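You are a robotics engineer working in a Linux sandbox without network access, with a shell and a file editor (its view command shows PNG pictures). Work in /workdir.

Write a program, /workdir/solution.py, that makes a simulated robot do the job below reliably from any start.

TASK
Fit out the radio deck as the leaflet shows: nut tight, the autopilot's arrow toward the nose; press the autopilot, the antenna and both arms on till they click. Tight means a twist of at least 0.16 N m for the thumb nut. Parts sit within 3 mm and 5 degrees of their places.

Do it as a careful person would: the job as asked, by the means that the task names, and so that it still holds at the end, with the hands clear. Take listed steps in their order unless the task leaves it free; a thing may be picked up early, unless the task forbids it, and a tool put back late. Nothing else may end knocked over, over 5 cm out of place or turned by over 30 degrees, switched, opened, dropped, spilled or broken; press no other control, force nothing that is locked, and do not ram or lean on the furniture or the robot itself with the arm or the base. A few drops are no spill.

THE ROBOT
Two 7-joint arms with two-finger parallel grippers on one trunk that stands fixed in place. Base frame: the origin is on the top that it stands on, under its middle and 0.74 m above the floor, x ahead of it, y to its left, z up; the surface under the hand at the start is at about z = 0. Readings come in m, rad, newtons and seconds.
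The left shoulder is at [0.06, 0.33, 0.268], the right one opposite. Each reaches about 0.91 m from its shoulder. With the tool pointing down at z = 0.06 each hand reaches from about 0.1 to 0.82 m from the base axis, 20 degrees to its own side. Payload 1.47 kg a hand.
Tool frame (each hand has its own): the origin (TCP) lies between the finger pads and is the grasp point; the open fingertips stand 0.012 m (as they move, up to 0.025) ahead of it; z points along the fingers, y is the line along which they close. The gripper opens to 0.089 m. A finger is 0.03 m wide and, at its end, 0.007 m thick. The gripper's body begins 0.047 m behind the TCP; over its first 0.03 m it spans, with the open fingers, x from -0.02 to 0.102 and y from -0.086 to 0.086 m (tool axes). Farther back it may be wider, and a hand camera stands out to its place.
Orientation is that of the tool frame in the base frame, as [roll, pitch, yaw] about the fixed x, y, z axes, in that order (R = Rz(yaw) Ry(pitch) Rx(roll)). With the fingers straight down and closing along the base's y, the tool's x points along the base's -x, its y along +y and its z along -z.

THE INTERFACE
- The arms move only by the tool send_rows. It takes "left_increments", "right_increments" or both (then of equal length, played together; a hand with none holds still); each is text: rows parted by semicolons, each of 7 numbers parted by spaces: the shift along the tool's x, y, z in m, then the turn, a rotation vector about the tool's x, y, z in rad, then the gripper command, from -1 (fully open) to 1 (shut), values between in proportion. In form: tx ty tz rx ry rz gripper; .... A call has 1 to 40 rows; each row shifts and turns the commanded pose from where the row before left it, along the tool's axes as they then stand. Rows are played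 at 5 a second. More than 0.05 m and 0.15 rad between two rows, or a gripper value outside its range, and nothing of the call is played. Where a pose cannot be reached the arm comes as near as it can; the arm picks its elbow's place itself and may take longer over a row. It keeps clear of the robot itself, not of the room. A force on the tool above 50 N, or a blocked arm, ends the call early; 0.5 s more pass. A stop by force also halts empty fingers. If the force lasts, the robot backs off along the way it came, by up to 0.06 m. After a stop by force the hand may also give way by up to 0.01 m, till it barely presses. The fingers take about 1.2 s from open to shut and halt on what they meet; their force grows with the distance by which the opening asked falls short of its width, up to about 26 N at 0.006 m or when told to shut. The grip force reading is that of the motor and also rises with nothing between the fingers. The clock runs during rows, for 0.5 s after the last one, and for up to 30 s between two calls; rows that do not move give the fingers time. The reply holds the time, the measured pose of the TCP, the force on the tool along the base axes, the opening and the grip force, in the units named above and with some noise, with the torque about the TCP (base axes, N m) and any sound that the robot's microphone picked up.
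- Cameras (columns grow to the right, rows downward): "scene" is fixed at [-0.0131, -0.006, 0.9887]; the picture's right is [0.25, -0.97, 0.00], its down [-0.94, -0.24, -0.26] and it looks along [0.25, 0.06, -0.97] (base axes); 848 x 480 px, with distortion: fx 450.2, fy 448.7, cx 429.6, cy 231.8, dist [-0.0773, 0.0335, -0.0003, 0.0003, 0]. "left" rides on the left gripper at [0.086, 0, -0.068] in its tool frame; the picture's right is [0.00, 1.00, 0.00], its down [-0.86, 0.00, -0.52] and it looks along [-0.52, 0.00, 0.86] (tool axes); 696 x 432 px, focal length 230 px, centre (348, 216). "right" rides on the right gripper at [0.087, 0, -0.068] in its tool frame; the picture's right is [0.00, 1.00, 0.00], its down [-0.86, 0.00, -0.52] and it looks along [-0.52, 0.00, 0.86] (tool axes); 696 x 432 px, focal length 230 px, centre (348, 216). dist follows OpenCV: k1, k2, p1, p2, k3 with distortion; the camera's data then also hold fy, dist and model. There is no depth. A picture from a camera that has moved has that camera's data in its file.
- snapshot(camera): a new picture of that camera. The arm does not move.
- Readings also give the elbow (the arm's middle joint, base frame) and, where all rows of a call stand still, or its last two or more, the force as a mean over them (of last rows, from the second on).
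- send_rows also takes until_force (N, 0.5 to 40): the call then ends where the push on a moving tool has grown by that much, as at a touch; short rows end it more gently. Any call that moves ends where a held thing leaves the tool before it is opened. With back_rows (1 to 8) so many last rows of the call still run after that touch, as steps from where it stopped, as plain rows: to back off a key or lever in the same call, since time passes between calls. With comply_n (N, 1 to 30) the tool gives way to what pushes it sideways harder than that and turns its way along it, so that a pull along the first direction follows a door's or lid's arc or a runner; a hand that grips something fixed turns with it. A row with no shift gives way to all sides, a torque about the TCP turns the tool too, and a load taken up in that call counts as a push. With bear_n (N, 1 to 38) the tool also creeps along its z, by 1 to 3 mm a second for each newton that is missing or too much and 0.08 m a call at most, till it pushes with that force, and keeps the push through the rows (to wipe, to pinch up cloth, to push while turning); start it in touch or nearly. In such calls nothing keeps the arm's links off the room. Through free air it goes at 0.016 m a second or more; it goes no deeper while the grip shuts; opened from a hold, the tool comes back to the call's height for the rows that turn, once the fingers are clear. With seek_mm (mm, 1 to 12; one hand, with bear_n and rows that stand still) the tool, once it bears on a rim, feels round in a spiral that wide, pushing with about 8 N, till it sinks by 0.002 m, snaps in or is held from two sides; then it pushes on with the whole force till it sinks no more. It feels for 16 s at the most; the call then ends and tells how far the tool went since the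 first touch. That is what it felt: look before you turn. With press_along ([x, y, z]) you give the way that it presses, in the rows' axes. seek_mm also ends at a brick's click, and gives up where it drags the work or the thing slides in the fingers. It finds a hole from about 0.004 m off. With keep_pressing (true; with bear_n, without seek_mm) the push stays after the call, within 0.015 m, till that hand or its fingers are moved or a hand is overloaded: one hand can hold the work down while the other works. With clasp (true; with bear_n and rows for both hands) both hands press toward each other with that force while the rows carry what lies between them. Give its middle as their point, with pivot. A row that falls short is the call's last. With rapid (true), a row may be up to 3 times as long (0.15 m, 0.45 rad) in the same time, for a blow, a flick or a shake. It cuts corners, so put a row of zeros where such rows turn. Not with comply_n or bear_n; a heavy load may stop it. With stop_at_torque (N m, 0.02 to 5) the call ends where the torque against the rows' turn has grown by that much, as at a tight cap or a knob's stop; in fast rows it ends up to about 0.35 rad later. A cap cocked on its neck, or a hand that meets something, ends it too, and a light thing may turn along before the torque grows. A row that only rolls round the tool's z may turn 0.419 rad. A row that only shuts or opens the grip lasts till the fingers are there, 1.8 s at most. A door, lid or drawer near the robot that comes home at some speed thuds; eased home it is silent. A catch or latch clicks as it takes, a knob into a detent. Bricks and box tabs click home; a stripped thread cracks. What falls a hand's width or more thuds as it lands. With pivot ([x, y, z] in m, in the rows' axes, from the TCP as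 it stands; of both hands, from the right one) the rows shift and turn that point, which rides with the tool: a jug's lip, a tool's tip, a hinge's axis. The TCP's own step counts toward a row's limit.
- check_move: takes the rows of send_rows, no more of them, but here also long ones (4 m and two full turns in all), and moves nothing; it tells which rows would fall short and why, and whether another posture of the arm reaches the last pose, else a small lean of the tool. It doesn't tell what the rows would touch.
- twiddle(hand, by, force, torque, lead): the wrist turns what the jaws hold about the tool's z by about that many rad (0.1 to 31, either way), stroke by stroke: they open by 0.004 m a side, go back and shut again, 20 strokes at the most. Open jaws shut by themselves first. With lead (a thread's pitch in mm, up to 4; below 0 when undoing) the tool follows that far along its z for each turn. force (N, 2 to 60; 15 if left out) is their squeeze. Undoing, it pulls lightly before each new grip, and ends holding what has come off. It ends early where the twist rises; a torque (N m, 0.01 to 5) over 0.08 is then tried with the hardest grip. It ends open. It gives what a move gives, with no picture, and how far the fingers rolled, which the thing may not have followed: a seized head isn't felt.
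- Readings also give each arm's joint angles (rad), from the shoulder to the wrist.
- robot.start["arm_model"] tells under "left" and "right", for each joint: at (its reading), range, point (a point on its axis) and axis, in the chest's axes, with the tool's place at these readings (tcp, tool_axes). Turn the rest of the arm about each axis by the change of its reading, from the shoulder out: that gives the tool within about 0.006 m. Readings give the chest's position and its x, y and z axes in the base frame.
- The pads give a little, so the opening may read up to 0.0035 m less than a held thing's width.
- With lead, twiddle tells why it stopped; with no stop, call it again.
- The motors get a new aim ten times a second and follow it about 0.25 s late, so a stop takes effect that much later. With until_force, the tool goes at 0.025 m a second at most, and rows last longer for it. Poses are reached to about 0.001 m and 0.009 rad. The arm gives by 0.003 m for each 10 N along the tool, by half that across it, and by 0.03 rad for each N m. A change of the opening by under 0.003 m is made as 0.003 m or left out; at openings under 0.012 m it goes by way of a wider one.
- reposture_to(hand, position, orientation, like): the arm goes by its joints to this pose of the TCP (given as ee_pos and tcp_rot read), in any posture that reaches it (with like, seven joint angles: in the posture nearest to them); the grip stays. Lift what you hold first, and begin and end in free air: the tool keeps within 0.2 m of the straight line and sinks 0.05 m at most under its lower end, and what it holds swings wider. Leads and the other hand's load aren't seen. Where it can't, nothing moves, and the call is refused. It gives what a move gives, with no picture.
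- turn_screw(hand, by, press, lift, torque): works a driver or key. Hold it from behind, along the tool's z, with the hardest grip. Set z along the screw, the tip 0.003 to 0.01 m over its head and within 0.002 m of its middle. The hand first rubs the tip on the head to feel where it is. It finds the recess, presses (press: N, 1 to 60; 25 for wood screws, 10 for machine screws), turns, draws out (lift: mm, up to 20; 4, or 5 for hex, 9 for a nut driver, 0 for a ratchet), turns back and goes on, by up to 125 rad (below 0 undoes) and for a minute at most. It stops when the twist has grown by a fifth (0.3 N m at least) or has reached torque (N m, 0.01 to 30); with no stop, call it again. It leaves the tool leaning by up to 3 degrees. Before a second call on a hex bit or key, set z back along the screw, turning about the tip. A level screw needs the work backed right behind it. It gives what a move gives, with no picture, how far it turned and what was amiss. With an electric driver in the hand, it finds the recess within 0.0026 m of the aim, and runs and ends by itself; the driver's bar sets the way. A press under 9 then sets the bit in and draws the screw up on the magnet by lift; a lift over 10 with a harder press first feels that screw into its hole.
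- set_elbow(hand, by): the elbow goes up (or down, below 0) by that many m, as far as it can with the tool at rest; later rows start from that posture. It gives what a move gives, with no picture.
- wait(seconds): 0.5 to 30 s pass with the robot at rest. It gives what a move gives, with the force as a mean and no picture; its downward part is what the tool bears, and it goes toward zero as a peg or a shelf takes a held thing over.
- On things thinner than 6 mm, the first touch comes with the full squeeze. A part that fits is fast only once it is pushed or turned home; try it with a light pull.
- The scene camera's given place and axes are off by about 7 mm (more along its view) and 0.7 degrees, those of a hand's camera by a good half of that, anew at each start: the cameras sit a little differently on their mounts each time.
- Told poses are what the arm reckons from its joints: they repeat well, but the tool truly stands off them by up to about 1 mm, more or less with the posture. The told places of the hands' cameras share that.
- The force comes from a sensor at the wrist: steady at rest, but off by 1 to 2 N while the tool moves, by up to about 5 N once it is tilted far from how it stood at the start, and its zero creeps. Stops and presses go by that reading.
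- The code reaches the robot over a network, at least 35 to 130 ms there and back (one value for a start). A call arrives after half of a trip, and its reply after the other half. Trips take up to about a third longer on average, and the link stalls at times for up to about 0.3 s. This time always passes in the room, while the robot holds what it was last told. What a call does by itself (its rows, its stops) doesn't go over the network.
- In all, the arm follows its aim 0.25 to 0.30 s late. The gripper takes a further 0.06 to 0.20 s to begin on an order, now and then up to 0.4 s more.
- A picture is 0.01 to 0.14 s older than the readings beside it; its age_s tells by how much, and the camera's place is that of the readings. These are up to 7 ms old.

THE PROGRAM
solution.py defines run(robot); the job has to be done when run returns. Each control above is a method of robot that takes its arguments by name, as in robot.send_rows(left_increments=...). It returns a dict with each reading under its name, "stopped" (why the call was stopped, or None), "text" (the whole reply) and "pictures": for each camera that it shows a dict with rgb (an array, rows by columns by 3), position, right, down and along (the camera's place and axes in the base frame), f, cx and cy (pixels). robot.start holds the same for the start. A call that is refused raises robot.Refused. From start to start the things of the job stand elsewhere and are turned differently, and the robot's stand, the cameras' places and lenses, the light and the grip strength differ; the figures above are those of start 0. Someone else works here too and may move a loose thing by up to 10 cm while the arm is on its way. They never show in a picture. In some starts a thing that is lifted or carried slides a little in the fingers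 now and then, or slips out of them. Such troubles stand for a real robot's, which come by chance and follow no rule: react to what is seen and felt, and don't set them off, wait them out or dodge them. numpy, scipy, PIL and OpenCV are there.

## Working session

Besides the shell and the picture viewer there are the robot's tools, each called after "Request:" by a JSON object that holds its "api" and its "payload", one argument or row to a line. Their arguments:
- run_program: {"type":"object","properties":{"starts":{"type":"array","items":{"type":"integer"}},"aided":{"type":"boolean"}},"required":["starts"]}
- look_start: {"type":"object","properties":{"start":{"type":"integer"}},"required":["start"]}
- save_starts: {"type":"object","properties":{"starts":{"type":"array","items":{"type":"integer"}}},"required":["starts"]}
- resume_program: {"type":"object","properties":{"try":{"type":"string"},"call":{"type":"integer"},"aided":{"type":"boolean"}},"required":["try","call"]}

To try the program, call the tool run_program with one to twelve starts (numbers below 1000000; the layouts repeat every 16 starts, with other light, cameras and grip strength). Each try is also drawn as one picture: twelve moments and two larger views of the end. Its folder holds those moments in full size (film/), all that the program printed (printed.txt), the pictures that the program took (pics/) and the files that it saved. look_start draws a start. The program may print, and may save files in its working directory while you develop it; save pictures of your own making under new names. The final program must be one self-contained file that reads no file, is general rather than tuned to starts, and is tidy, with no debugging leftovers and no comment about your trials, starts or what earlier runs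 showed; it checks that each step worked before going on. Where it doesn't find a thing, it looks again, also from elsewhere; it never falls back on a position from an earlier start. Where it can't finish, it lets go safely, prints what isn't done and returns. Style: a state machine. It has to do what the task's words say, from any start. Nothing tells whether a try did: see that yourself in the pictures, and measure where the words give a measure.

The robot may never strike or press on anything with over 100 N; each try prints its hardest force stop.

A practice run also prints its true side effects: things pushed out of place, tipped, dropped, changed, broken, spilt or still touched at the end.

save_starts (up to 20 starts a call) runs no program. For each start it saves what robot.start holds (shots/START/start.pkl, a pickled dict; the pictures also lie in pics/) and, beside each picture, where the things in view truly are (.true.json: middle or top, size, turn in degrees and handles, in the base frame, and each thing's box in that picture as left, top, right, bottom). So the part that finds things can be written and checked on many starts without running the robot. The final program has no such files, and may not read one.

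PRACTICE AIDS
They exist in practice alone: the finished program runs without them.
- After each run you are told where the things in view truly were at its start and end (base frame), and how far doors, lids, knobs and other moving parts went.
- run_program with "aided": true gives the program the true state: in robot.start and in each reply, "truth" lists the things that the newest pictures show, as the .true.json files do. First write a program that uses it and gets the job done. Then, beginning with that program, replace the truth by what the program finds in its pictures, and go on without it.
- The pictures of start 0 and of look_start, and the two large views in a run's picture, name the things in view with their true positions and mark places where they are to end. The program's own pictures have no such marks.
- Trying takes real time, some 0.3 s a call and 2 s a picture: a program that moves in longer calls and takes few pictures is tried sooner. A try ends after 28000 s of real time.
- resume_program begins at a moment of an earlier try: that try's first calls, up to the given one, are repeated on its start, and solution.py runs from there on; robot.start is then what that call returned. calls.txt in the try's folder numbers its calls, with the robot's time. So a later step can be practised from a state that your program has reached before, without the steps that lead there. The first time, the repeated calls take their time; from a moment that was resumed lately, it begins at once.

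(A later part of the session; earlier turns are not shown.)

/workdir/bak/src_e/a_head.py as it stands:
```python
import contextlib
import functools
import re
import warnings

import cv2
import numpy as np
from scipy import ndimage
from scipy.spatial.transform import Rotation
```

```bash
cd /workdir && ls && cat build.py && head -30 src/a_head.py && wc -l src/*.py
```

```text
__pycache__
bak
build.py
cache
dev
devtools.py
devwrap.py
edit.py
ev
lg
lib.py
mkpre
old
pics
py
runs
shots
solution.py
src
start0
util.py
view
"""dev: python build.py [final | dev [extra.py]]  -> solution.py ; also writes lib.py for offline use"""
import glob,sys
parts=[open(f).read().strip('\n') for f in sorted(glob.glob('/workdir/src/*.py'))]
code='\n\n\n'.join(parts)+'\n'
open('/workdir/lib.py','w').write(code)
mode=sys.argv[1] if len(sys.argv)>1 else 'lib'
if mode=='final':
    code=''.join(l for l in code.splitlines(True) if not l.rstrip().endswith('#dev'))
    open('/workdir/solution.py','w').write(code)
elif mode=='dev':
    extra=open(sys.argv[2]).read() if len(sys.argv)>2 else ''
    open('/workdir/solution.py','w').write(code+'\n'+extra+'\nimport sys; sys.path.insert(0,"/workdir")\nimport devwrap; run=devwrap.wrap(run,globals())\n')
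import contextlib
import functools
import itertools
import re
import warnings

import cv2
import numpy as np
from scipy import ndimage
from scipy.spatial.transform import Rotation

    11 src/a_head.py
   188 src/b_geom.py
   196 src/c_things.py
   120 src/d_view.py
   121 src/e_edges.py
   191 src/f_arm.py
   175 src/g_find.py
   192 src/h_room.py
   276 src/i_plan.py
   173 src/j_eyes.py
   409 src/k_job.py
  2052 total
```

```bash
cd /workdir && cat src/a_head.py src/b_geom.py src/c_things.py
```

```text
import contextlib
import functools
import itertools
import re
import warnings

import cv2
import numpy as np
from scipy import ndimage
from scipy.spatial.transform import Rotation

# ---------------------------------------------------------------- geometry

Y, Z = np.eye(3)[1:]
rad = np.radians


def unit(v):
    return np.asarray(v, float) / np.linalg.norm(v)


def skew(v):
    return np.array([[0, -v[2], v[1]], [v[2], 0, -v[0]], [-v[1], v[0], 0]])


def turn(vector):
    """Rotation matrix of a rotation vector."""
    angle = np.linalg.norm(vector)
    if angle < 1e-12:
        return np.eye(3)
    k = skew(np.asarray(vector) / angle)
    return np.eye(3) + np.sin(angle) * k + (1 - np.cos(angle)) * k @ k


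def turn_vector(matrix):
    return Rotation.from_matrix(matrix).as_rotvec()


def pose(place=(0, 0, 0), axes=None):
    t = np.eye(4)
    t[:3, 3] = place
    if axes is not None:
        t[:3, :3] = axes
    return t


def flat_pose(x, y, yaw, z=0.0):
    return pose((x, y, z), turn(Z * yaw))


def twist(v):
    """Pose of three shifts and a rotation vector."""
    return pose(v[:3], turn(v[3:6]))


def inverse(t):
    return pose(-t[:3, :3].T @ t[:3, 3], t[:3, :3].T)


def apply(t, points):
    return np.asarray(points) @ t[:3, :3].T + t[:3, 3]


def shifted(t, by):
    return pose(by) @ t


def angle_between(a, b):
    return float(np.arccos(np.clip(unit(a) @ unit(b), -1, 1)))


def apart(a, b, point=(0, 0, 0)):
    """How far a point lies apart in two poses, and the angle between them."""
    return np.linalg.norm(apply(a, point) - apply(b, point)), np.linalg.norm(turn_vector(a[:3, :3].T @ b[:3, :3]))


def rectangle(sx, sy, cx=0.0, cy=0.0):
    return np.array([(-1, -1), (1, -1), (1, 1), (-1, 1)]) * (sx / 2, sy / 2) + (cx, cy)


def circle(diameter, cx=0.0, cy=0.0, sides=20):
    a = np.arange(sides) * 2 * np.pi / sides
    return np.c_[np.cos(a), np.sin(a)] * diameter / 2 * 1.008 + (cx, cy)


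class Solid:
    """A convex body of one colour through outlines at given heights, in mm; a mark is a thin patch on a face."""

    def __init__(self, colour, layers, axes=(0, 1, 2), mark=False):
        rings = np.array([np.c_[outline, np.full(len(outline), z)] for outline, z in layers]) / 1000
        self.rings = rings[:, :, np.argsort(axes)]
        self.colour, self.mark = colour, mark
        self.corners = self.rings.reshape(-1, 3)
        low, high = self.rings[:-1], self.rings[1:]
        sides = np.cross(np.roll(high, -1, 1) - low, high - np.roll(low, -1, 1))
        lids = [np.cross(r - r.mean(0), np.roll(r, -1, 0) - r.mean(0)).sum(0) for r in self.rings[[0, -1]]]
        normals = np.vstack([sides.reshape(-1, 3), lids])
        anchors = np.vstack([low.reshape(-1, 3), self.rings[[0, -1], 0]])
        normals *= np.sign(((anchors - self.corners.mean(0)) * normals).sum(1))[:, None]
        self.normals = normals / np.linalg.norm(normals, axis=1)[:, None]
        self.offsets = (self.normals * anchors).sum(1)
        count = self.rings.shape[1]
        walls = self.normals[:-2].reshape(-1, count, 3)
        bands = np.concatenate([np.tile(self.normals[-2], (1, count, 1)), walls, np.tile(self.normals[-1], (1, count, 1))])
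        around = np.stack([self.rings, np.roll(self.rings, -1, 1), bands[:-1], bands[1:]], 2)
        upright = np.stack([low, high, walls, np.roll(walls, 1, 1)], 2)
        self.edges = around[-1] if mark else np.concatenate([around, upright]).reshape(-1, 4, 3)


def prism(colour, outline, z0, z1, axes=(0, 1, 2)):
    return Solid(colour, [(outline, z0), (outline, z1)], axes)


def mark(colour, outline, z, side=1, axes=(0, 1, 2)):
    return Solid(colour, [(outline, z - 0.05 * side), (outline, z + 0.05 * side)], axes, mark=True)


def block(colour, sx, sy, profile, cx=0.0, cy=0.0):
    """A box whose profile lists heights and how far the walls are drawn in there."""
    return Solid(colour, [(rectangle(sx - 2 * k, sy - 2 * k, cx, cy), z) for z, k in profile])


def lathe(colour, profile, cx=0.0, cy=0.0, sides=20):
    """A round body whose profile lists heights and diameters."""
    return Solid(colour, [(circle(d, cx, cy, sides), z) for z, d in profile])


class Shape:
    """A union of convex solids."""

    def __init__(self, solids):
        self.solids = solids
        self.normals = np.vstack([s.normals for s in solids])
        self.offsets = np.concatenate([s.offsets for s in solids])
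        counts = [len(s.offsets) for s in solids]
        self.first = np.cumsum([0] + counts[:-1])
        self.edges = np.concatenate([s.edges for s in solids])
        self.corners = np.vstack([s.corners for s in solids if not s.mark] or [solids[0].corners])
        self.middle = (self.corners.min(0) + self.corners.max(0)) / 2
        self.radius = np.linalg.norm(self.corners - self.middle, axis=1).max()
        self.centres = np.array([s.corners.mean(0) for s in solids])
        self.radii = np.array([np.linalg.norm(s.corners - c, axis=1).max() for s, c in zip(solids, self.centres)])

    def cast(self, eye, rays):
        """First hits of rays from the eye: the multiple of each ray, the colour and the normal there."""
        depth = np.full(len(rays), np.inf)
        colour = np.full(len(rays), NOTHING)
        normal = np.zeros((len(rays), 3))
        directions = rays / np.sqrt((rays ** 2).sum(1))[:, None]

        def passing(index, centre, radius):
            tangent = ((centre - eye) ** 2).sum() - radius ** 2
            return index[directions[index] @ (centre - eye) > np.sqrt(tangent)] if tangent > 0 else index

        near = passing(np.arange(len(rays)), self.middle, self.radius)
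        for solid, centre, radius in zip(self.solids, self.centres, self.radii):
            index = passing(near, centre, radius)
            if not len(index):
                continue
            slope = rays[index] @ solid.normals.T
            slope[slope == 0] = 1e-12
            t = (solid.offsets - solid.normals @ eye) / slope
            entries = np.where(slope < 0, t, -np.inf)
            enter = entries.max(1)
            hit = (enter < np.where(slope > 0, t, np.inf).min(1)) & (enter > 0) & (enter < depth[index])
            index = index[hit]
            depth[index], colour[index] = enter[hit], solid.colour
            normal[index] = solid.normals[entries[hit].argmax(1)]
        return depth, colour, normal

    def gap(self, points):
        """Distance of each point from the shape (a lower bound; below zero inside)."""
        heights = points @ self.normals.T - self.offsets
        return np.maximum.reduceat(heights, self.first, axis=1).min(1)

    def skin(self, spacing):
        """Evenly spread points on the outside, with their normals (as long as the area that each stands for) and colours."""
        low, high = self.corners.min(0), self.corners.max(0)
        counts = np.maximum(np.round((high - low) / spacing), 2).astype(int)
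        cell, pieces = (high - low) / counts, []
        for axis in range(3):
            lines = [[self.middle[k]] if k == axis else low[k] + cell[k] * (np.arange(counts[k]) + 0.5) for k in range(3)]
            grid = np.stack(np.meshgrid(*lines), -1).reshape(-1, 3)
            for side in (-50, 50):
                eye = self.middle + side * np.eye(3)[axis]
                depth, colour, normal = self.cast(eye, grid - eye)
                hit = np.isfinite(depth) & (np.abs(normal).argmax(1) == axis)
                area = cell.prod() / cell[axis] / np.abs(normal[hit, axis])
                pieces.append((eye + depth[hit, None] * (grid[hit] - eye), normal[hit] * area[:, None], colour[hit]))
        return [np.concatenate(column) for column in zip(*pieces)]

    def cloud(self):
        """Points on the faces and edges, dense enough to keep a finger out."""
        spacing = 0.015 if self.radius > 0.2 else 0.004
        lines = [np.linspace(a, b, int(2 * np.linalg.norm(b - a) / spacing) + 2)
                 for s in self.solids if not s.mark for a, b in s.edges[:, :2]]
        points = np.vstack([self.skin(spacing)[0], *lines])
        return points[np.unique(np.round(points / (0.35 * spacing)), axis=0, return_index=True)[1]]
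# ---------------------------------------------------------------- the things, in mm

# Each colour is told relative to the table's, in logarithms: brightness, red against blue and green against magenta.
NOTHING, UNKNOWN, TABLE, BROWN, PAPER, WOOD, CHAR, GREY, SKY, BLUE, RED, ORANGE, BLACK, WHITE, STEEL, GOLD = range(16)
TONES = np.array([  # mean, spread
    [(0, 0, 0), (9, 9, 9)], [(-1, 0, 0), (9, 9, 9)],
    [(-0.05, 0, 0), (0.22, 0.022, 0.01)], [(-0.3, 0.56, 0), (0.15, 0.05, 0.02)],
    [(0.25, 0.09, -0.03), (0.22, 0.03, 0.015)], [(0.15, 0.34, 0.04), (0.2, 0.045, 0.018)],
    [(-1.2, 0.15, 0), (0.4, 0.18, 0.04)], [(-0.65, -0.03, -0.05), (0.32, 0.04, 0.017)],
    [(-0.55, -0.85, -0.03), (0.2, 0.13, 0.035)], [(-0.75, -0.6, -0.1), (0.35, 0.17, 0.03)],
    [(-0.7, 1.15, -0.45), (0.45, 0.4, 0.15)], [(-0.45, 0.85, -0.08), (0.45, 0.27, 0.045)],
    [(-0.95, 0.01, -0.04), (0.38, 0.04, 0.02)], [(0.28, 0.055, -0.032), (0.28, 0.035, 0.015)],
    [(-0.05, 0.13, -0.02), (0.3, 0.09, 0.025)], [(-0.25, 0.65, 0.1), (0.4, 0.3, 0.1)]])
TONE_OF_LOGS = np.array([(1 / 3, 1, -0.5), (1 / 3, 0, 1), (1 / 3, -1, -0.5)], np.float32)
PALETTE = 125 * np.exp(TONES[:, 0] @ np.linalg.inv(TONE_OF_LOGS))

DECK_TOP = 34.7
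SLOTS, STUD_X, SPLINE_X, AUTOPILOT_Y, BATTERY_Y, SOCKET_Y = (28, -28), -9, 10, 84, 144, 202


def cradle(y, length, width, height):
    """Two U-shaped walls on the deck that face each other."""
    outlines = [rectangle(4, width, s * (length - 4) / 2, y) for s in (-1, 1)]
    outlines += [rectangle(15, 4, s * (length - 15) / 2, y + r * (width - 4) / 2) for s in (-1, 1) for r in (-1, 1)]
    return [prism(GREY, outline, DECK_TOP, DECK_TOP + height) for outline in outlines]


def deck_shape():
    """The origin lies on the table between the slots, y points to the nose and x to the splines' side."""
    top = DECK_TOP
    outline = np.array([(-48, -55), (48, -55), (48, 190), (34, 230), (-34, 230), (-48, 190)])
    plate = prism(CHAR, outline, top - 4.8, top - 0.1)
    plate.edges = plate.edges[:len(outline)]
    solids = [plate, mark(WOOD, outline, top - 0.1), prism(SKY, rectangle(44, 30, 0, AUTOPILOT_Y), top, top + 1.4),
              lathe(STEEL, [(top, 12), (top + 7.4, 12)], STUD_X), lathe(STEEL, [(top, 6), (top + 30.4, 6)], STUD_X, 0, 12),
              lathe(GREY, [(top, 25.7), (top + 2.3, 25.7)], 0, SOCKET_Y),
              lathe(GREY, [(top, 17.8), (top + 20.4, 17.8)], 0, SOCKET_Y), mark(BLACK, circle(10.1, 0, SOCKET_Y), top + 20.4)]
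    solids += [mark(CHAR, rectangle(40.7, 20.7, 0, y), top) for y in SLOTS]
    for y in (-52, 57, 180):
        for support in (prism(UNKNOWN, rectangle(128, 18, 0, y), 0, 3), prism(CHAR, rectangle(95, 6, 0, y), 3, top - 4.8)):
            support.edges = support.edges[:0]
            solids.append(support)
    return Shape(solids + cradle(AUTOPILOT_Y, 58.8, 44.8, 6.2) + cradle(BATTERY_Y, 79, 43, 8.2))


def fingertip(opening):
    """How far the fingertips stand ahead of the TCP, in m."""
    return np.interp(opening, [0.011, 0.022, 0.033, 0.04, 0.056, 0.071, 0.089],
                     [0.0247, 0.0246, 0.0239, 0.0232, 0.0209, 0.017, 0.0113])


def gripper_shape(opening):
    """What a hand's camera sees of its own gripper, in the tool's frame."""
    half, tip = opening * 500, fingertip(opening) * 1000

    def blade(x, end, r):
        return np.array([(-x, tip - 39), (x, tip - 39), (x, end - r), (x - r, end), (r - x, end), (-x, end - r)])

    layers = [(blade(14.8, tip - 0.5, 2), 0, 2), (blade(15.9, tip, 2), 2, 7.2), (blade(8.5, tip - 7, 4), 7.2, 14),
              (rectangle(30, 50, 0, tip - 62), 2, 42)]
    fingers = [prism(UNKNOWN, outline, s * (half + a), s * (half + b), (0, 2, 1)) for outline, a, b in layers for s in (-1, 1)]
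    return Shape(fingers + [prism(UNKNOWN, rectangle(66, 130), -120, -47)])


def servo_shape():
    label = mark(WHITE, rectangle(30, 17, 0, 14), -10, -1, (0, 2, 1))
    return Shape([block(BLUE, 40, 20, [(0, 1.4), (1.4, 0), (35.4, 0), (36.3, 0.9)]), prism(BLUE, rectangle(54, 19), 26.2, 28.7),
                  lathe(BLUE, [(36.3, 13), (38.3, 13)], SPLINE_X),
                  lathe(GOLD, [(38.3, 5.4), (44, 5.4), (44.8, 4)], SPLINE_X, 0, 12), label])


def bar_shape():
    lips = [block(RED, 4, 13, [(0, 0.8), (0.8, 0), (6, 0)], s * 41) for s in (-1, 1)]
    hole = circle(6.6, sides=12)
    return Shape([prism(RED, rectangle(86, 13), 6, 12.8), mark(CHAR, hole, 12.8), mark(CHAR, hole, 6, -1), *lips])


def nut_shape():
    return Shape([lathe(BLACK, [(0, 13), (0.6, 14), (9, 14)]), lathe(BLACK, [(9, 25.3), (20, 25.3)])])


def servo_arm_shape():
    plate = np.array([(-18, -3.5), (0, -6), (18, -3.5), (18, 3.5), (0, 6), (-18, 3.5)])
    hub, bore = lathe(WHITE, [(0, 11), (0.5, 12), (6, 12)]), mark(CHAR, circle(5.6, sides=12), 0, -1)
    return Shape([hub, prism(WHITE, plate, 6, 10), bore])


def battery_shape():
    return Shape([block(ORANGE, 70, 34, [(0, 1.8), (1.8, 0), (18.2, 0), (20, 1.8)]), mark(GREY, rectangle(60, 27), 20)])


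def autopilot_shape():
    arrow = [mark(WHITE, np.array([(-11.3, 1.5), (11.3, 1.5), (0, 14.5)]), 17), mark(WHITE, rectangle(9, 15, 0, -6), 17)]
    return Shape([block(BLACK, 50, 36, [(0, 1.3), (1.3, 0), (15.7, 0), (17, 1.3)]), *arrow])


def antenna_shape():
    return Shape([lathe(BLACK, [(0, 7.6), (1, 9.6), (44, 9.6)], sides=12),
                  lathe(WHITE, [(44, 37.8), (45.6, 42), (54.2, 42), (57.7, 37.2)], sides=24)])


def strip_shape():
    pegs = [lathe(GREY, [(8, 9), (13.9, 9)], x, 0, 12) for x in (-54, 0, 54)]
    return Shape([prism(GREY, rectangle(144, 40), 0, 8), *pegs])


def holder_shape():
    return Shape([lathe(GREY, [(0, 48), (3, 48)], sides=24), lathe(GREY, [(3, 17), (19.5, 17)])])


def board_shape():
    """A leaflet that leans back; the origin is the middle of its foot and x points behind it."""
    return Shape([Solid(PAPER, [(rectangle(4, 420, 2), 0), (rectangle(4, 420, 137), 265)])])


def rail_shape():
    """The test rail beside the deck, in the deck's frame: its foot, its modules and their aerials."""
    return Shape([prism(UNKNOWN, rectangle(32, 24, 100, -260), 0, 4), prism(UNKNOWN, rectangle(60, 470, 102, -505), 0, 76),
                  prism(UNKNOWN, rectangle(24, 440, 118, -510), 76, 112)])


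class Kind:
    """A sort of thing.

    turns tells how often it looks the same in a turn about its z. downs are the directions that can point down while
    it lies on the table; let go with one of the tips pointing down, it topples onto its foot. A perch is a height at
    which it may be found upright but is not to be put. A pinch is two opposite flats for the jaws: the axis across
    them, their middle and the size of the box that they span.
    """

    def __init__(self, name, shape, colour, turns=1, downs=((0, 0, -1),), pinches=(), perch=None, tips=()):
        self.name, self.shape, self.colour = name, shape, colour
        self.symmetries = np.array([flat_pose(0, 0, 2 * np.pi * k / turns) for k in range(turns)])
        self.rests, self.tips = ([self.rest(down) for down in directions] for directions in (downs, tips))
        self.stances = self.rests if perch is None else [pose(Z * perch / 1000), *self.rests]
        self.pinches = [(axis, np.array(middle) / 1000, np.array(size) / 1000) for axis, middle, size in pinches]
        self.skin = shape.skin(min(shape.radius / 7, 0.014))
        points, _, colours = self.skin
        self.anchor = points[colours == colour].mean(0)

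    def rest(self, down):
        """The pose in which the thing lies on the table with that direction down."""
        across = np.cross(down, -Z)
        axes = turn((unit(across) if across.any() else Y) * angle_between(down, -Z))
        return pose(-Z * (self.shape.corners @ axes[2]).min(), axes)


class Thing:
    """One thing of a kind. Its pose is None while it is held or lost; then `near` is where to look for it first.

    It is sure once it has been seen well from close by. Its dead ends are poses in which no hand got at it.
    """

    def __init__(self, kind, place=None):
        self.kind, self.shape, self.pose = kind, kind.shape, place
        self.fixed, self.near, self.sure, self.dead_ends = kind not in LOOSE, None, False, []

    @property
    def middle(self):
        return apply(self.pose, self.shape.middle)

    def lose(self, near=None):
        self.near = self.middle if near is None else near
        self.pose, self.fixed, self.sure = None, False, False


FOOT, TOP, SIDES, ENDS = (0, 0, -1), (0, 0, 1), [(0, 1, 0), (0, -1, 0)], [(1, 0, 0), (-1, 0, 0)]
DECK = Kind('deck', deck_shape(), WOOD)
BOARD = Kind('leaflet', board_shape(), PAPER)
RAIL = Kind('test rail', rail_shape(), UNKNOWN)
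STRIP = Kind('peg strip', strip_shape(), GREY, 2)
HOLDER = Kind('antenna holder', holder_shape(), GREY, 24)
SERVO = Kind('servo', servo_shape(), BLUE, 1, [FOOT, *SIDES, (25, 0, -7), (-25, 0, -7), (-8.5, 0, 27)],
             [(1, (0, 0, 18.4), (38, 20, 34)), (0, (0, 0, 27.45), (54, 18, 2))])
BAR = Kind('clamp bar', bar_shape(), RED, 2, [FOOT, SIDES[0], ENDS[0], TOP],
           [(1, (0, 0, 9.4), (84, 13, 6)), (2, (0, 0, 9.4), (76, 12, 6.8))])
NUT = Kind('thumb nut', nut_shape(), BLACK, 24, [FOOT, ENDS[0], (9, 0, -5.3), TOP],
           [(1, (0, 0, 14.5), (2, 25.3, 10)), (2, (0, 0, 10), (10, 10, 20)), (1, (0, 0, 4.5), (2, 14, 8))])
SERVO_ARM = Kind('servo arm', servo_arm_shape(), WHITE, 2, [FOOT, TOP, (0.14, 1, 0), (-0.14, 1, 0)],
                 [(1, (0, 0, 5.2), (2, 12, 9.2)), (2, (0, 0, 5), (8, 8, 10)), (0, (0, 0, 8), (36, 6.5, 3.5))], perch=14,
                 tips=[(0, 0.27, -1), (0, 0.5, -1), (1, 0, -0.27), (1, 0, -0.03)])
BATTERY = Kind('battery', battery_shape(), ORANGE, 2, [FOOT, SIDES[0], ENDS[0], TOP],
               [(1, (0, 0, 10), (68, 34, 16.4)), (0, (0, 0, 10), (70, 32, 16.4))])
AUTOPILOT = Kind('autopilot', autopilot_shape(), BLACK, 1, [FOOT, *SIDES, *ENDS, TOP],
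                 [(1, (0, 0, 8.5), (48, 36, 14.4)), (0, (0, 0, 8.5), (50, 34, 14.4))])
ANTENNA = Kind('antenna', antenna_shape(), WHITE, 24, [ENDS[0], (45, 0, -16.8), TOP],
               [(1, (0, 0, 49.9), (2, 42, 8.6)), (2, (12, 0, 50.85), (12, 16, 13.7))], perch=0)
LOOSE = [STRIP, BATTERY, BAR, SERVO, SERVO, ANTENNA, AUTOPILOT, HOLDER, SERVO_ARM, SERVO_ARM, NUT]


def stand_shape(shoulders):
    """The arms' bases and the camera's mast."""
    solids = [lathe(UNKNOWN, [(0, 70), (900, 70)], sides=12), lathe(UNKNOWN, [(0, 120), (45, 120)], sides=12)]
    for x, y, z in np.array(shoulders) * 1000:
        solids += [lathe(UNKNOWN, [(0, 130), (15, 130)], x, y, 12), lathe(UNKNOWN, [(0, 100), (z, 100)], x, y, 12)]
    return Shape(solids)
```

```bash
cd /workdir && cat src/d_view.py src/e_edges.py src/f_arm.py
```

```text
# ---------------------------------------------------------------- pictures

def camera_pose(picture):
    return pose(picture['position'], turn(turn_vector(np.c_[picture['right'], picture['down'], picture['along']])))


class View:
    """A picture of a hand's camera, and what is known to stand in it."""

    def __init__(self, picture, arm):
        self.rgb = picture['rgb'].astype(np.float32)
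        self.f, self.centre = picture['f'], np.array([picture['cx'], picture['cy']]) - 0.5
        self.told, self.arm, self.gripper = camera_pose(picture), arm, gripper_shape(arm.opening)
        self.tool = self.told @ inverse(arm.mount)
        grey = self.rgb.mean(2)
        self.size = np.array(grey.shape[::-1])
        self.grain = max(0.6, 1.5 * np.median(np.abs(grey - cv2.blur(grey, (3, 3)))))
        self.coarse_rays = self.rays(np.mgrid[0:self.size[1]:2, 0:self.size[0]:2][::-1].reshape(2, -1).T + 0.5)
        self.layers = {}
        self.expect([])
        self.likeness = self.compare_colours()

    @property
    def pose(self):
        return self.told @ self.arm.mount_error

    def project(self, points):
        return points[..., :2] / np.maximum(points[..., 2:], 1e-3) * self.f + self.centre

    def rays(self, pixels):
        return np.c_[(pixels - self.centre) / self.f, np.ones(len(pixels))]

    def inside(self, pixels, margin):
        return ((pixels > margin) & (pixels < self.size - 1 - margin)).all(-1)

    def sample(self, pixels):
        return cv2.remap(self.rgb, pixels.astype(np.float32), None, cv2.INTER_CUBIC, borderMode=cv2.BORDER_REPLICATE)

    def compare_colours(self):
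        """For each colour and pixel, 1 where no other colour fits better, falling to 0."""
        smooth = cv2.GaussianBlur(self.rgb, (0, 0), 0.7) + 8
        tones = np.log(smooth) @ TONE_OF_LOGS
        ground = apply(self.pose, self.coarse_rays * np.minimum(self.depth, 9)[:, None])
        bench = (self.backdrop == TABLE) & (np.abs(ground[:, 0] - 0.28) < 0.2) & (np.abs(ground[:, 1] - 0.2) < 0.5)
        samples = tones[::2, ::2].reshape(-1, 3)[bench]
        table = np.median(samples, 0) if self.arm.table_tone is None else self.arm.table_tone
        for _ in range(3):
            alike = samples[(np.abs(samples - table) < (0.6, 0.04, 0.02)).all(1)]
            table = np.median(alike, 0) if len(alike) > 1000 else table
        if self.arm.table_tone is None:
            self.arm.table_tone = table
        noise = np.array([0, 0.5, 0.4], np.float32) * np.float32(self.grain) / smooth.mean(2, keepdims=True)
        odds = []
        for mean, spread in TONES[TABLE:].astype(np.float32):
            variance = spread ** 2 + noise ** 2
            distance = ((tones - (table + mean)) ** 2 / variance) @ np.ones(3, np.float32)
            odds.append(-3.5 * np.log1p(distance / 4) - 0.5 * np.log(variance[..., 0] * variance[..., 1] * variance[..., 2]))
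        odds = np.array(odds)
        likeness = np.clip(1.15 + (odds - np.maximum(odds.max(0), 2)) / 3.5, 0, 1)
        return np.concatenate([np.ones_like(likeness[:2]), likeness]).astype(np.float16)

    def expect(self, things):
        """Lets the picture's backdrop be the table, the gripper and these things."""
        sink = -self.coarse_rays @ self.pose[2, :3]
        self.depth = np.where(sink > 1e-3, self.pose[2, 3] / np.maximum(sink, 1e-3), np.inf)
        self.backdrop = np.where(sink > 1e-3, TABLE, NOTHING)
        self.scene = []
        self.add(self.gripper, self.tool)
        for thing in things:
            self.add(thing.shape, thing.pose)

    def add(self, shape, place):
        t = inverse(self.pose) @ place
        key = shape, t.tobytes()
        if key not in self.layers:
            depth, colour, _ = shape.cast(inverse(t)[:3, 3], self.coarse_rays @ t[:3, :3])
            hit = np.flatnonzero(np.isfinite(depth))
            self.layers[key] = hit, depth[hit], colour[hit]
        hit, depth, colour = self.layers[key]
        nearer = depth < self.depth[hit]
        if nearer.any():
            self.depth[hit[nearer]], self.backdrop[hit[nearer]] = depth[nearer], colour[nearer]
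            self.scene.append((shape, t))

    def behind(self, points):
        """For points in the camera's frame: their pixels, the backdrop's colour there and whether they are in sight."""
        pixels = self.project(points)
        column, row = np.moveaxis(np.clip(pixels + 0.5, 0, self.size - 1).astype(int), -1, 0)
        cell = row // 2 * (self.size[0] // 2) + column // 2
        in_sight = self.inside(pixels, 1) & (points[..., 2] > 0.02) & (points[..., 2] * 0.98 - 0.002 < self.depth[cell])
        return row, column, self.backdrop[cell], in_sight

    def evidence(self, points, colours):
        """How much better these colours explain the picture at the points than the backdrop does, and what is in sight."""
        row, column, backdrop, in_sight = self.behind(points)
        rival = np.maximum(self.likeness[backdrop, row, column].astype(np.float32), 0.35)
        return (self.likeness[colours, row, column] - rival) * in_sight, in_sight

    def rate(self, skin, places):
        """The evidence, in pixels, for a thing with this skin at each of the places."""
        points, normals, colours = skin
        t = (inverse(self.pose) @ places).astype(np.float32)
        axes = t[:, :3, :3].transpose(0, 2, 1)
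        seen = points.astype(np.float32) @ axes + t[:, None, :3, 3]
        area = -np.einsum('nmk,nmk->nm', normals.astype(np.float32) @ axes, seen) / np.maximum(seen[..., 2], 0.02) ** 3
        return (self.evidence(seen, colours)[0] * np.maximum(area, 0)).sum(1) * self.f ** 2

    def weigh(self, shape, place):
        """The same, pixel by pixel, for one place; also how many pixels are in sight and how many there could be."""
        t = inverse(self.pose) @ place
        corners = self.project(apply(t, shape.corners))
        low, high = np.maximum(corners.min(0), -100), np.minimum(corners.max(0), self.size + 100)
        if (high <= low).any() or apply(t, shape.middle)[2] < 0.03:
            return np.zeros(3)
        stride = int(np.sqrt((high - low).prod() / 4000)) + 1
        rays = self.rays(np.mgrid[int(low[0]):high[0] + 1:stride, int(low[1]):high[1] + 1:stride].reshape(2, -1).T)
        depth, colour, _ = cast_scene([(shape, t)], rays)
        hit = np.isfinite(depth)
        gain, in_sight = self.evidence(rays[hit] * depth[hit, None], colour[hit])
        return np.array([gain.sum(), in_sight.sum(), hit.sum()]) * stride ** 2
# ---------------------------------------------------------------- fitting shapes to the edges in pictures

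def cast_scene(scene, rays):
    """Casts rays from the origin at a list of (shape, pose in the camera's frame)."""
    depth, colour, normal = np.full(len(rays), np.inf), np.full(len(rays), NOTHING), np.zeros((len(rays), 3))
    for shape, t in scene:
        d, c, n = shape.cast(-t[:3, :3].T @ t[:3, 3], rays @ t[:3, :3])
        nearer = d < depth
        depth[nearer], colour[nearer], normal[nearer] = d[nearer], c[nearer], n[nearer] @ t[:3, :3].T
    return depth, colour, normal


class Outline:
    """Points on the edges of a shape that a picture should show, and where the picture has those edges."""

    def __init__(self, view, shape, t, others=(), spacing=3.0):
        self.view = view
        a, b, na, nb = shape.edges.transpose(1, 0, 2)
        eye = -t[:3, :3].T @ t[:3, 3]
        front_a, front_b = ((eye - a) * na).sum(1) > 0, ((eye - a) * nb).sum(1) > 0
        ca, cb = apply(t, a), apply(t, b)
        use = (front_a != front_b) | (front_a & ((na * nb).sum(1) < 0.5))
        use = np.flatnonzero(use & (ca[:, 2] > 0.01) & (cb[:, 2] > 0.01))
        lengths = np.minimum(np.linalg.norm(view.project(ca[use]) - view.project(cb[use]), axis=1), 900)
        ends = np.cumsum(lengths)
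        at = np.arange(spacing / 2, ends[-1] if len(ends) else 0, spacing)
        k = np.searchsorted(ends, at)
        self.edge, self.share = use[k], ((ends[k] - at) / lengths[k])[:, None]
        self.points = self.on(shape)
        seen = apply(t, self.points)
        self.pixels = view.project(seen)
        tangent = view.project(seen + 1e-3 * (cb - ca)[self.edge]) - self.pixels
        self.normals = tangent[:, ::-1] * (1, -1) / np.linalg.norm(tangent, axis=1)[:, None]
        self.keep(view.inside(self.pixels, 4))
        probes = self.pixels + np.array([-2.4, -0.3, 0.3, 2.4])[:, None, None] * self.normals
        depth, colour, normal = cast_scene([(shape, t), *others], view.rays(probes.reshape(-1, 2)))
        depth, colour, normal = np.minimum(depth, 9).reshape(4, -1), colour.reshape(4, -1), normal.reshape(4, -1, 3)
        own = apply(t, self.points)[:, 2]
        unhidden = np.maximum(depth[1], depth[2]) > own - 0.002
        unhidden &= np.minimum(depth[1], depth[2]) > own - 0.004
        step = np.abs(depth[1] - depth[2]) > 0.004
        crease = (normal[1] * normal[2]).sum(1) < 0.6
        alone = (colour[0] == colour[1]) & (colour[2] == colour[3]) & (colour != UNKNOWN).all(0)
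        self.contrast = PALETTE[colour[2]] - PALETTE[colour[1]]
        self.sides = colour[1:3].T
        self.keep(unhidden & alone & ((colour[1] != colour[2]) | step | crease))

    def on(self, shape):
        a, b = shape.edges[self.edge, 0], shape.edges[self.edge, 1]
        return a * self.share + b * (1 - self.share)

    def keep(self, mask):
        for name, value in list(vars(self).items()):
            if name != 'view':
                setattr(self, name, value[mask])

    def search(self, t, reach):
        """Looks across each edge, within reach (pixels) of where the pose t puts it, for the picture's edge."""
        pixels = self.view.project(apply(t, self.points))
        if not len(pixels):
            self.found, self.weights = pixels, np.zeros(0)
            return
        steps = np.arange(-reach - 1.5, reach + 1.6, 0.5)
        tangents = self.normals[:, ::-1] * (1, -1)
        line = pixels[:, None] + steps[:, None] * self.normals[:, None]
        profile = sum(self.view.sample(line + k * tangents[:, None]) for k in (-1, 0, 1)) / 3
        slope = (profile[:, 4:] + profile[:, 3:-1] - profile[:, 1:-3] - profile[:, :-4]) / 3
        steps = steps[2:-2]
        strength = np.linalg.norm(slope, axis=2)
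        size = np.linalg.norm(self.contrast, axis=1)
        agreement = (slope * self.contrast[:, None]).sum(2) / (strength * size[:, None] + 1e-6)
        known = (size > 45) & (self.sides != NOTHING).all(1)
        liking = np.where(known[:, None], np.clip(0.45 + agreement, 0.08, 1), np.clip(0.85 + 0.3 * agreement, 0, 1))
        peak = (strength[:, 1:-1] >= strength[:, :-2]) & (strength[:, 1:-1] > strength[:, 2:])
        merit = np.sqrt(strength) * liking * np.exp(-0.5 * (steps / (0.7 * reach + 0.5)) ** 2)
        best = (merit[:, 1:-1] * peak).argmax(1)
        rows = np.arange(len(best))
        low, top, high = (strength[rows, best + k] for k in range(3))
        offset = steps[best + 1] + 0.25 * np.clip((high - low) / np.maximum(2 * top - low - high, 1e-6), -1, 1)
        self.found = pixels + offset[:, None] * self.normals
        clarity = np.maximum(top - 1.5 * self.view.grain, 0)
        self.weights = peak[rows, best] * liking[rows, best + 1] * clarity / (clarity + 4 * self.view.grain)

    def misses(self, t, points=None):
        seen = self.view.project(apply(t, self.points if points is None else points))
        return ((seen - self.found) * self.normals).sum(1)

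    def support(self, t):
        """How many points on the edges between different colours the picture bears out, and how many there are."""
        plain = self.sides[:, 0] != self.sides[:, 1]
        good = (np.abs(self.misses(t)) < 1.0) & (self.weights > 0.15)
        return good[plain].sum(), plain.sum()


def fit(targets, spread, reaches, spacing=3.0):
    """Finds the parameters with which shapes lie on the edges of pictures.

    Each target is (view, shape, placing, others): placing(parameters) is the shape's pose in the camera's frame and
    others(parameters) what else stands there. The parameters are expected to be zero, give or take the spread.
    Returns them, their covariance and each target's support (good points, all points).
    """
    spread = np.asarray(spread, float)
    x = np.zeros(len(spread))
    nudges = np.eye(len(x)) * 1e-5
    for k, reach in enumerate(reaches):
        if k < 2 or k == len(reaches) - 2:
            outlines = [Outline(view, shape, placing(x), others(x), spacing) for view, shape, placing, others in targets]
        slopes = []
        for outline, (_, _, placing, _) in zip(outlines, targets):
            outline.search(placing(x), reach)
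            base = outline.misses(placing(x))
            slopes.append(np.column_stack([base] + [(outline.misses(placing(x + n)) - base) / 1e-5 for n in nudges]))
        slopes, sure = np.vstack(slopes), np.concatenate([o.weights for o in outlines])
        base, jacobian = slopes[:, 0], slopes[:, 1:]
        step = np.zeros(len(x))
        for width in np.geomspace(reach, max(0.25 * reach, 0.45), 6):
            weights = sure / (1 + ((base + jacobian @ step) / width) ** 2) ** 2
            normal = jacobian.T @ (weights[:, None] * jacobian) + np.diag(spread ** -2)
            step = -np.linalg.solve(normal, jacobian.T @ (weights * base) + x / spread ** 2)
        x = x + step
    return x, np.linalg.inv(normal), np.array([o.support(t[2](x)) for o, t in zip(outlines, targets)])
# ---------------------------------------------------------------- the arms

FULL_OPENING, MOST_ROWS = 0.089, 40
DRAW, HOVER_HEIGHT, CARRY_HEIGHT = 0.045, 0.12, 0.085


class Trouble(Exception):
    """A step did not go as planned."""


class Refusal(Trouble):
    """The robot did not take an order."""


def tool_pose(place, heading, lean=0.0):
    """Fingers down, the camera on the side of the heading, and the fingers leaning toward that side."""
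    return pose(place, turn(Z * heading) @ turn(-Y * lean) @ np.diag([1, -1, -1]))


def along(tools, distance):
    return tools @ pose(Z * distance)


def backed_off(tools):
    """Tool poses drawn back along their z and then raised above all that lies on the table."""
    tools = along(tools, -DRAW)
    tools[..., 2, 3] = np.maximum(tools[..., 2, 3], HOVER_HEIGHT)
    return tools


def between(a, b, step=0.04, angle=0.13):
    """Poses along the straight way from a to b, without a."""
    swing = turn_vector(a[:3, :3].T @ b[:3, :3])
    shift = b[:3, 3] - a[:3, 3]
    count = int(max(1, np.ceil(np.linalg.norm(shift) / step), np.ceil(np.linalg.norm(swing) / angle)))
    return [pose(a[:3, 3] + shift * s, a[:3, :3] @ turn(swing * s)) for s in np.arange(1, count + 1) / count]


class Arm:
    """One arm with its gripper and camera: its kinematics, its readings and its controls."""

    def __init__(self, robot, name):
        model, chest = robot.start['arm_model'][name], np.array(robot.start['chest position'])
        self.robot, self.name = robot, name
        self.clicked = self.adrift = False
        self.zero = np.array(model['at'])
        self.low, self.high = np.array(model['range']).T
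        self.pivots = np.array(model['point']) + chest
        self.axes = np.array([unit(axis) for axis in model['axis']])
        self.zero_tool = pose(np.array(model['tcp']) + chest, turn(turn_vector(np.array(model['tool_axes']).T)))
        self.shoulder = self.pivots[0]
        self.read(robot.start)
        self.aim, self.asked = self.tool, FULL_OPENING
        self.mount = inverse(self.tool) @ camera_pose(robot.start['pictures'][name])
        self.mount_error = np.eye(4)
        self.calibrated, self.table_tone = False, None
        self.load, self.in_hand, self.grasped = None, None, 0.0

    def forward(self, joints):
        """The tool's poses and the joints' places and axes for rows of joint angles."""
        axes, shift = np.tile(np.eye(3), (len(joints), 1, 1)), np.zeros((len(joints), 3))
        places, directions = [], []
        for pivot, axis, angles in zip(self.pivots, self.axes, (joints - self.zero).T[:, :, None, None]):
            places.append(axes @ pivot + shift)
            directions.append(axes @ axis)
            axes = axes @ (np.eye(3) + np.sin(angles) * skew(axis) + (1 - np.cos(angles)) * skew(axis) @ skew(axis))
            shift = places[-1] - axes @ pivot
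        motion = np.tile(np.eye(4), (len(joints), 1, 1))
        motion[:, :3, :3], motion[:, :3, 3] = axes, shift
        return motion @ self.zero_tool, np.stack(places, 1), np.stack(directions, 1)

    def solve(self, tools):
        """Joint angles for tool poses with the elbow up, and whether they keep clear of the joints' ends."""
        tools = np.reshape(tools, (-1, 4, 4))
        wrist = tools[:, :3, 3] - 0.27 * tools[:, :3, 2] - self.shoulder
        joints = np.tile([0, 0, 0, 2.0, 0, 1.1, 0], (len(tools), 1))
        joints[:, 0] = np.arctan2(wrist[:, 1], wrist[:, 0]) * self.axes[0, 2]
        free = [0, 1, 3, 4, 5]
        for _ in range(16):
            now, places, axes = self.forward(joints)
            slopes = np.concatenate([np.cross(axes, now[:, None, :3, 3] - places),
                                     0.3 * np.cross(axes, now[:, None, :3, 2])], 2)[:, free]
            miss = np.c_[(tools - now)[:, :3, 3], 0.3 * (tools - now)[:, :3, 2]]
            step = np.linalg.solve(slopes @ slopes.transpose(0, 2, 1) + 2e-5 * np.eye(5), slopes @ miss[:, :, None])[:, :, 0]
            joints[:, free] += step / np.maximum(1, np.abs(step).max(1, keepdims=True) / 0.4)
        sine = (np.cross(now[:, :3, 0], tools[:, :3, 0]) * axes[:, 6]).sum(1)
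        joints[:, 6] = np.arctan2(sine, (now[:, :3, 0] * tools[:, :3, 0]).sum(1))
        low = np.maximum(self.low + 0.1, [-2.2, -9, -9, 0.65, -1.9, 0.12, -2.85])
        high = np.minimum(self.high - 0.03, [2.2, 9, 9, 9, 1.9, 9, 2.85])
        return joints, (np.abs(miss).max(1) < 5e-4) & (joints > low).all(1) & (joints < high).all(1)

    def links(self, joints):
        """Points along the arm's links, from the shoulder to the hand's camera, for rows of joint angles."""
        tools, places, axes = self.forward(joints)
        shoulder, upper_arm, elbow, wrist = places[:, [1, 2, 3, 5]].transpose(1, 0, 2)
        forearm = wrist - axes[:, 4] * (axes[:, 4] * (wrist - elbow)).sum(1, keepdims=True)
        housing, flange, camera = (tools[:, :3] @ (x, 0, z, 1) for x, z in ((0, -0.27), (0, -0.14), (0.07, -0.09)))
        legs = [(shoulder, upper_arm, 5), (elbow, forearm, 2), (forearm, wrist, 6), (housing, flange, 3), (camera, camera, 1)]
        return np.concatenate([np.linspace(*leg, axis=1) for leg in legs], 1)

    def read(self, reply):
        def reading(key):
            return np.array(reply[f'{self.name}_{key}'])
        self.tool = pose(reading('ee_pos'), Rotation.from_euler('xyz', reading('tcp_rot')).as_matrix())
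        self.joints, self.opening = reading('joint angles'), float(reading('opening'))
        self.stopped = reply.get('stopped') or ''
        for sound in re.findall('snap|click|pop', str(reply.get('heard'))):
            self.clicked = sound != 'pop'

    def call(self, control, **arguments):
        try:
            self.read(control(**arguments))
        except self.robot.Refused as refusal:
            self.stopped = ''
            raise Refusal(f'the robot refused: {refusal}') from refusal

    def rows(self, poses):
        steps = [inverse(a) @ b for a, b in zip([self.aim, *poses], poses)]
        command = np.clip(1 - 2 * self.asked / FULL_OPENING, -1, 1)
        return ';'.join(' '.join(f'{v:.6f}' for v in (*s[:3, 3], *turn_vector(s[:3, :3]), command)) for s in steps)

    def play(self, poses, **options):
        """Moves through the poses; tells whether the tool got to the last."""
        poses = [step for a, b in zip([self.aim, *poses], poses) for step in between(a, b)]
        if len(poses) > MOST_ROWS:
            return self.play(poses[:MOST_ROWS], **options) and self.play(poses[MOST_ROWS:], **options)
        self.call(self.robot.send_rows, **{f'{self.name}_increments': self.rows(poses)}, **options)
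        miss = inverse(poses[-1]) @ self.tool
        arrived = not self.stopped and np.linalg.norm(miss[:3, 3]) < 0.006 and np.linalg.norm(turn_vector(miss[:3, :3])) < 0.05
        touch = re.search(r"row (\d+).*on the row's line", self.stopped)
        if touch:
            start, end = [self.aim, *poses][int(touch[1]) - 1:][:2]
            way = unit((end - start)[:3, 3] + 1e-9)
            self.aim = shifted(end, way * (way @ (self.tool - end)[:3, 3]))
        else:
            self.aim = poses[-1] if arrived and not self.adrift else self.tool
        self.check_load()
        return arrived

    def has_lost_load(self):
        return self.load is not None and self.opening < self.grasped - 0.004

    def check_load(self):
        if self.has_lost_load():
            raise Trouble(f'the {self.load.kind.name} slipped out of the fingers')

    def line(self, *targets, step=0.015, **options):
        """Goes straight to one target after the other, in rows of that step."""
        if self.adrift:
            self.reposture(self.aim, self.joints)
        return self.play([row for a, b in zip([self.aim, *targets], targets) for row in between(a, b, step)], **options)

    def back_off(self):
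        """Draws the fingers off what lies between them and takes them above the things on the table."""
        if not self.line(along(self.aim, -DRAW), backed_off(self.aim)):
            self.line(shifted(self.aim, Z * max(HOVER_HEIGHT - self.aim[2, 3], 0.01)))

    def grip(self, opening):
        if opening != self.asked:
            self.asked = opening
            self.play([self.aim])

    def bear_down(self, force, rows, shift=(0, 0, 0), **options):
        """Pushes straight down for so many rows, and so along a shift; that leaves the commanded pose adrift from the tool's."""
        self.adrift = True
        poses = [shifted(self.aim, share * np.array(shift)) for share in np.linspace(0, 1, rows)]
        self.play(poses, bear_n=force, press_along=(-self.aim[2, :3]).tolist(), **options)

    def screw_on(self, angle, torque, pitch):
        """Turns what lies between the jaws along its thread and leaves them open; tells whether it got tight."""
        self.load = None
        self.call(self.robot.twiddle, hand=self.name, by=angle, force=15, torque=torque, lead=pitch)
        self.aim, self.asked, self.adrift = self.tool, self.opening, True
        return 'rose to the torque' in self.stopped

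    def reposture(self, target, joints):
        """Goes by the joints to the target, in the posture nearest to these angles."""
        with warnings.catch_warnings():
            warnings.simplefilter('ignore')
            angles = Rotation.from_matrix(target[:3, :3]).as_euler('xyz')
        try:
            self.call(self.robot.reposture_to, hand=self.name, position=target[:3, 3].tolist(), orientation=angles.tolist(),
                      like=joints.tolist())
        except Refusal:
            return False
        self.aim, self.adrift = self.tool if self.stopped else target, False
        self.check_load()
        return not self.stopped

    def look(self):
        return View(self.robot.snapshot(camera=self.name)['pictures'][self.name], self)
```

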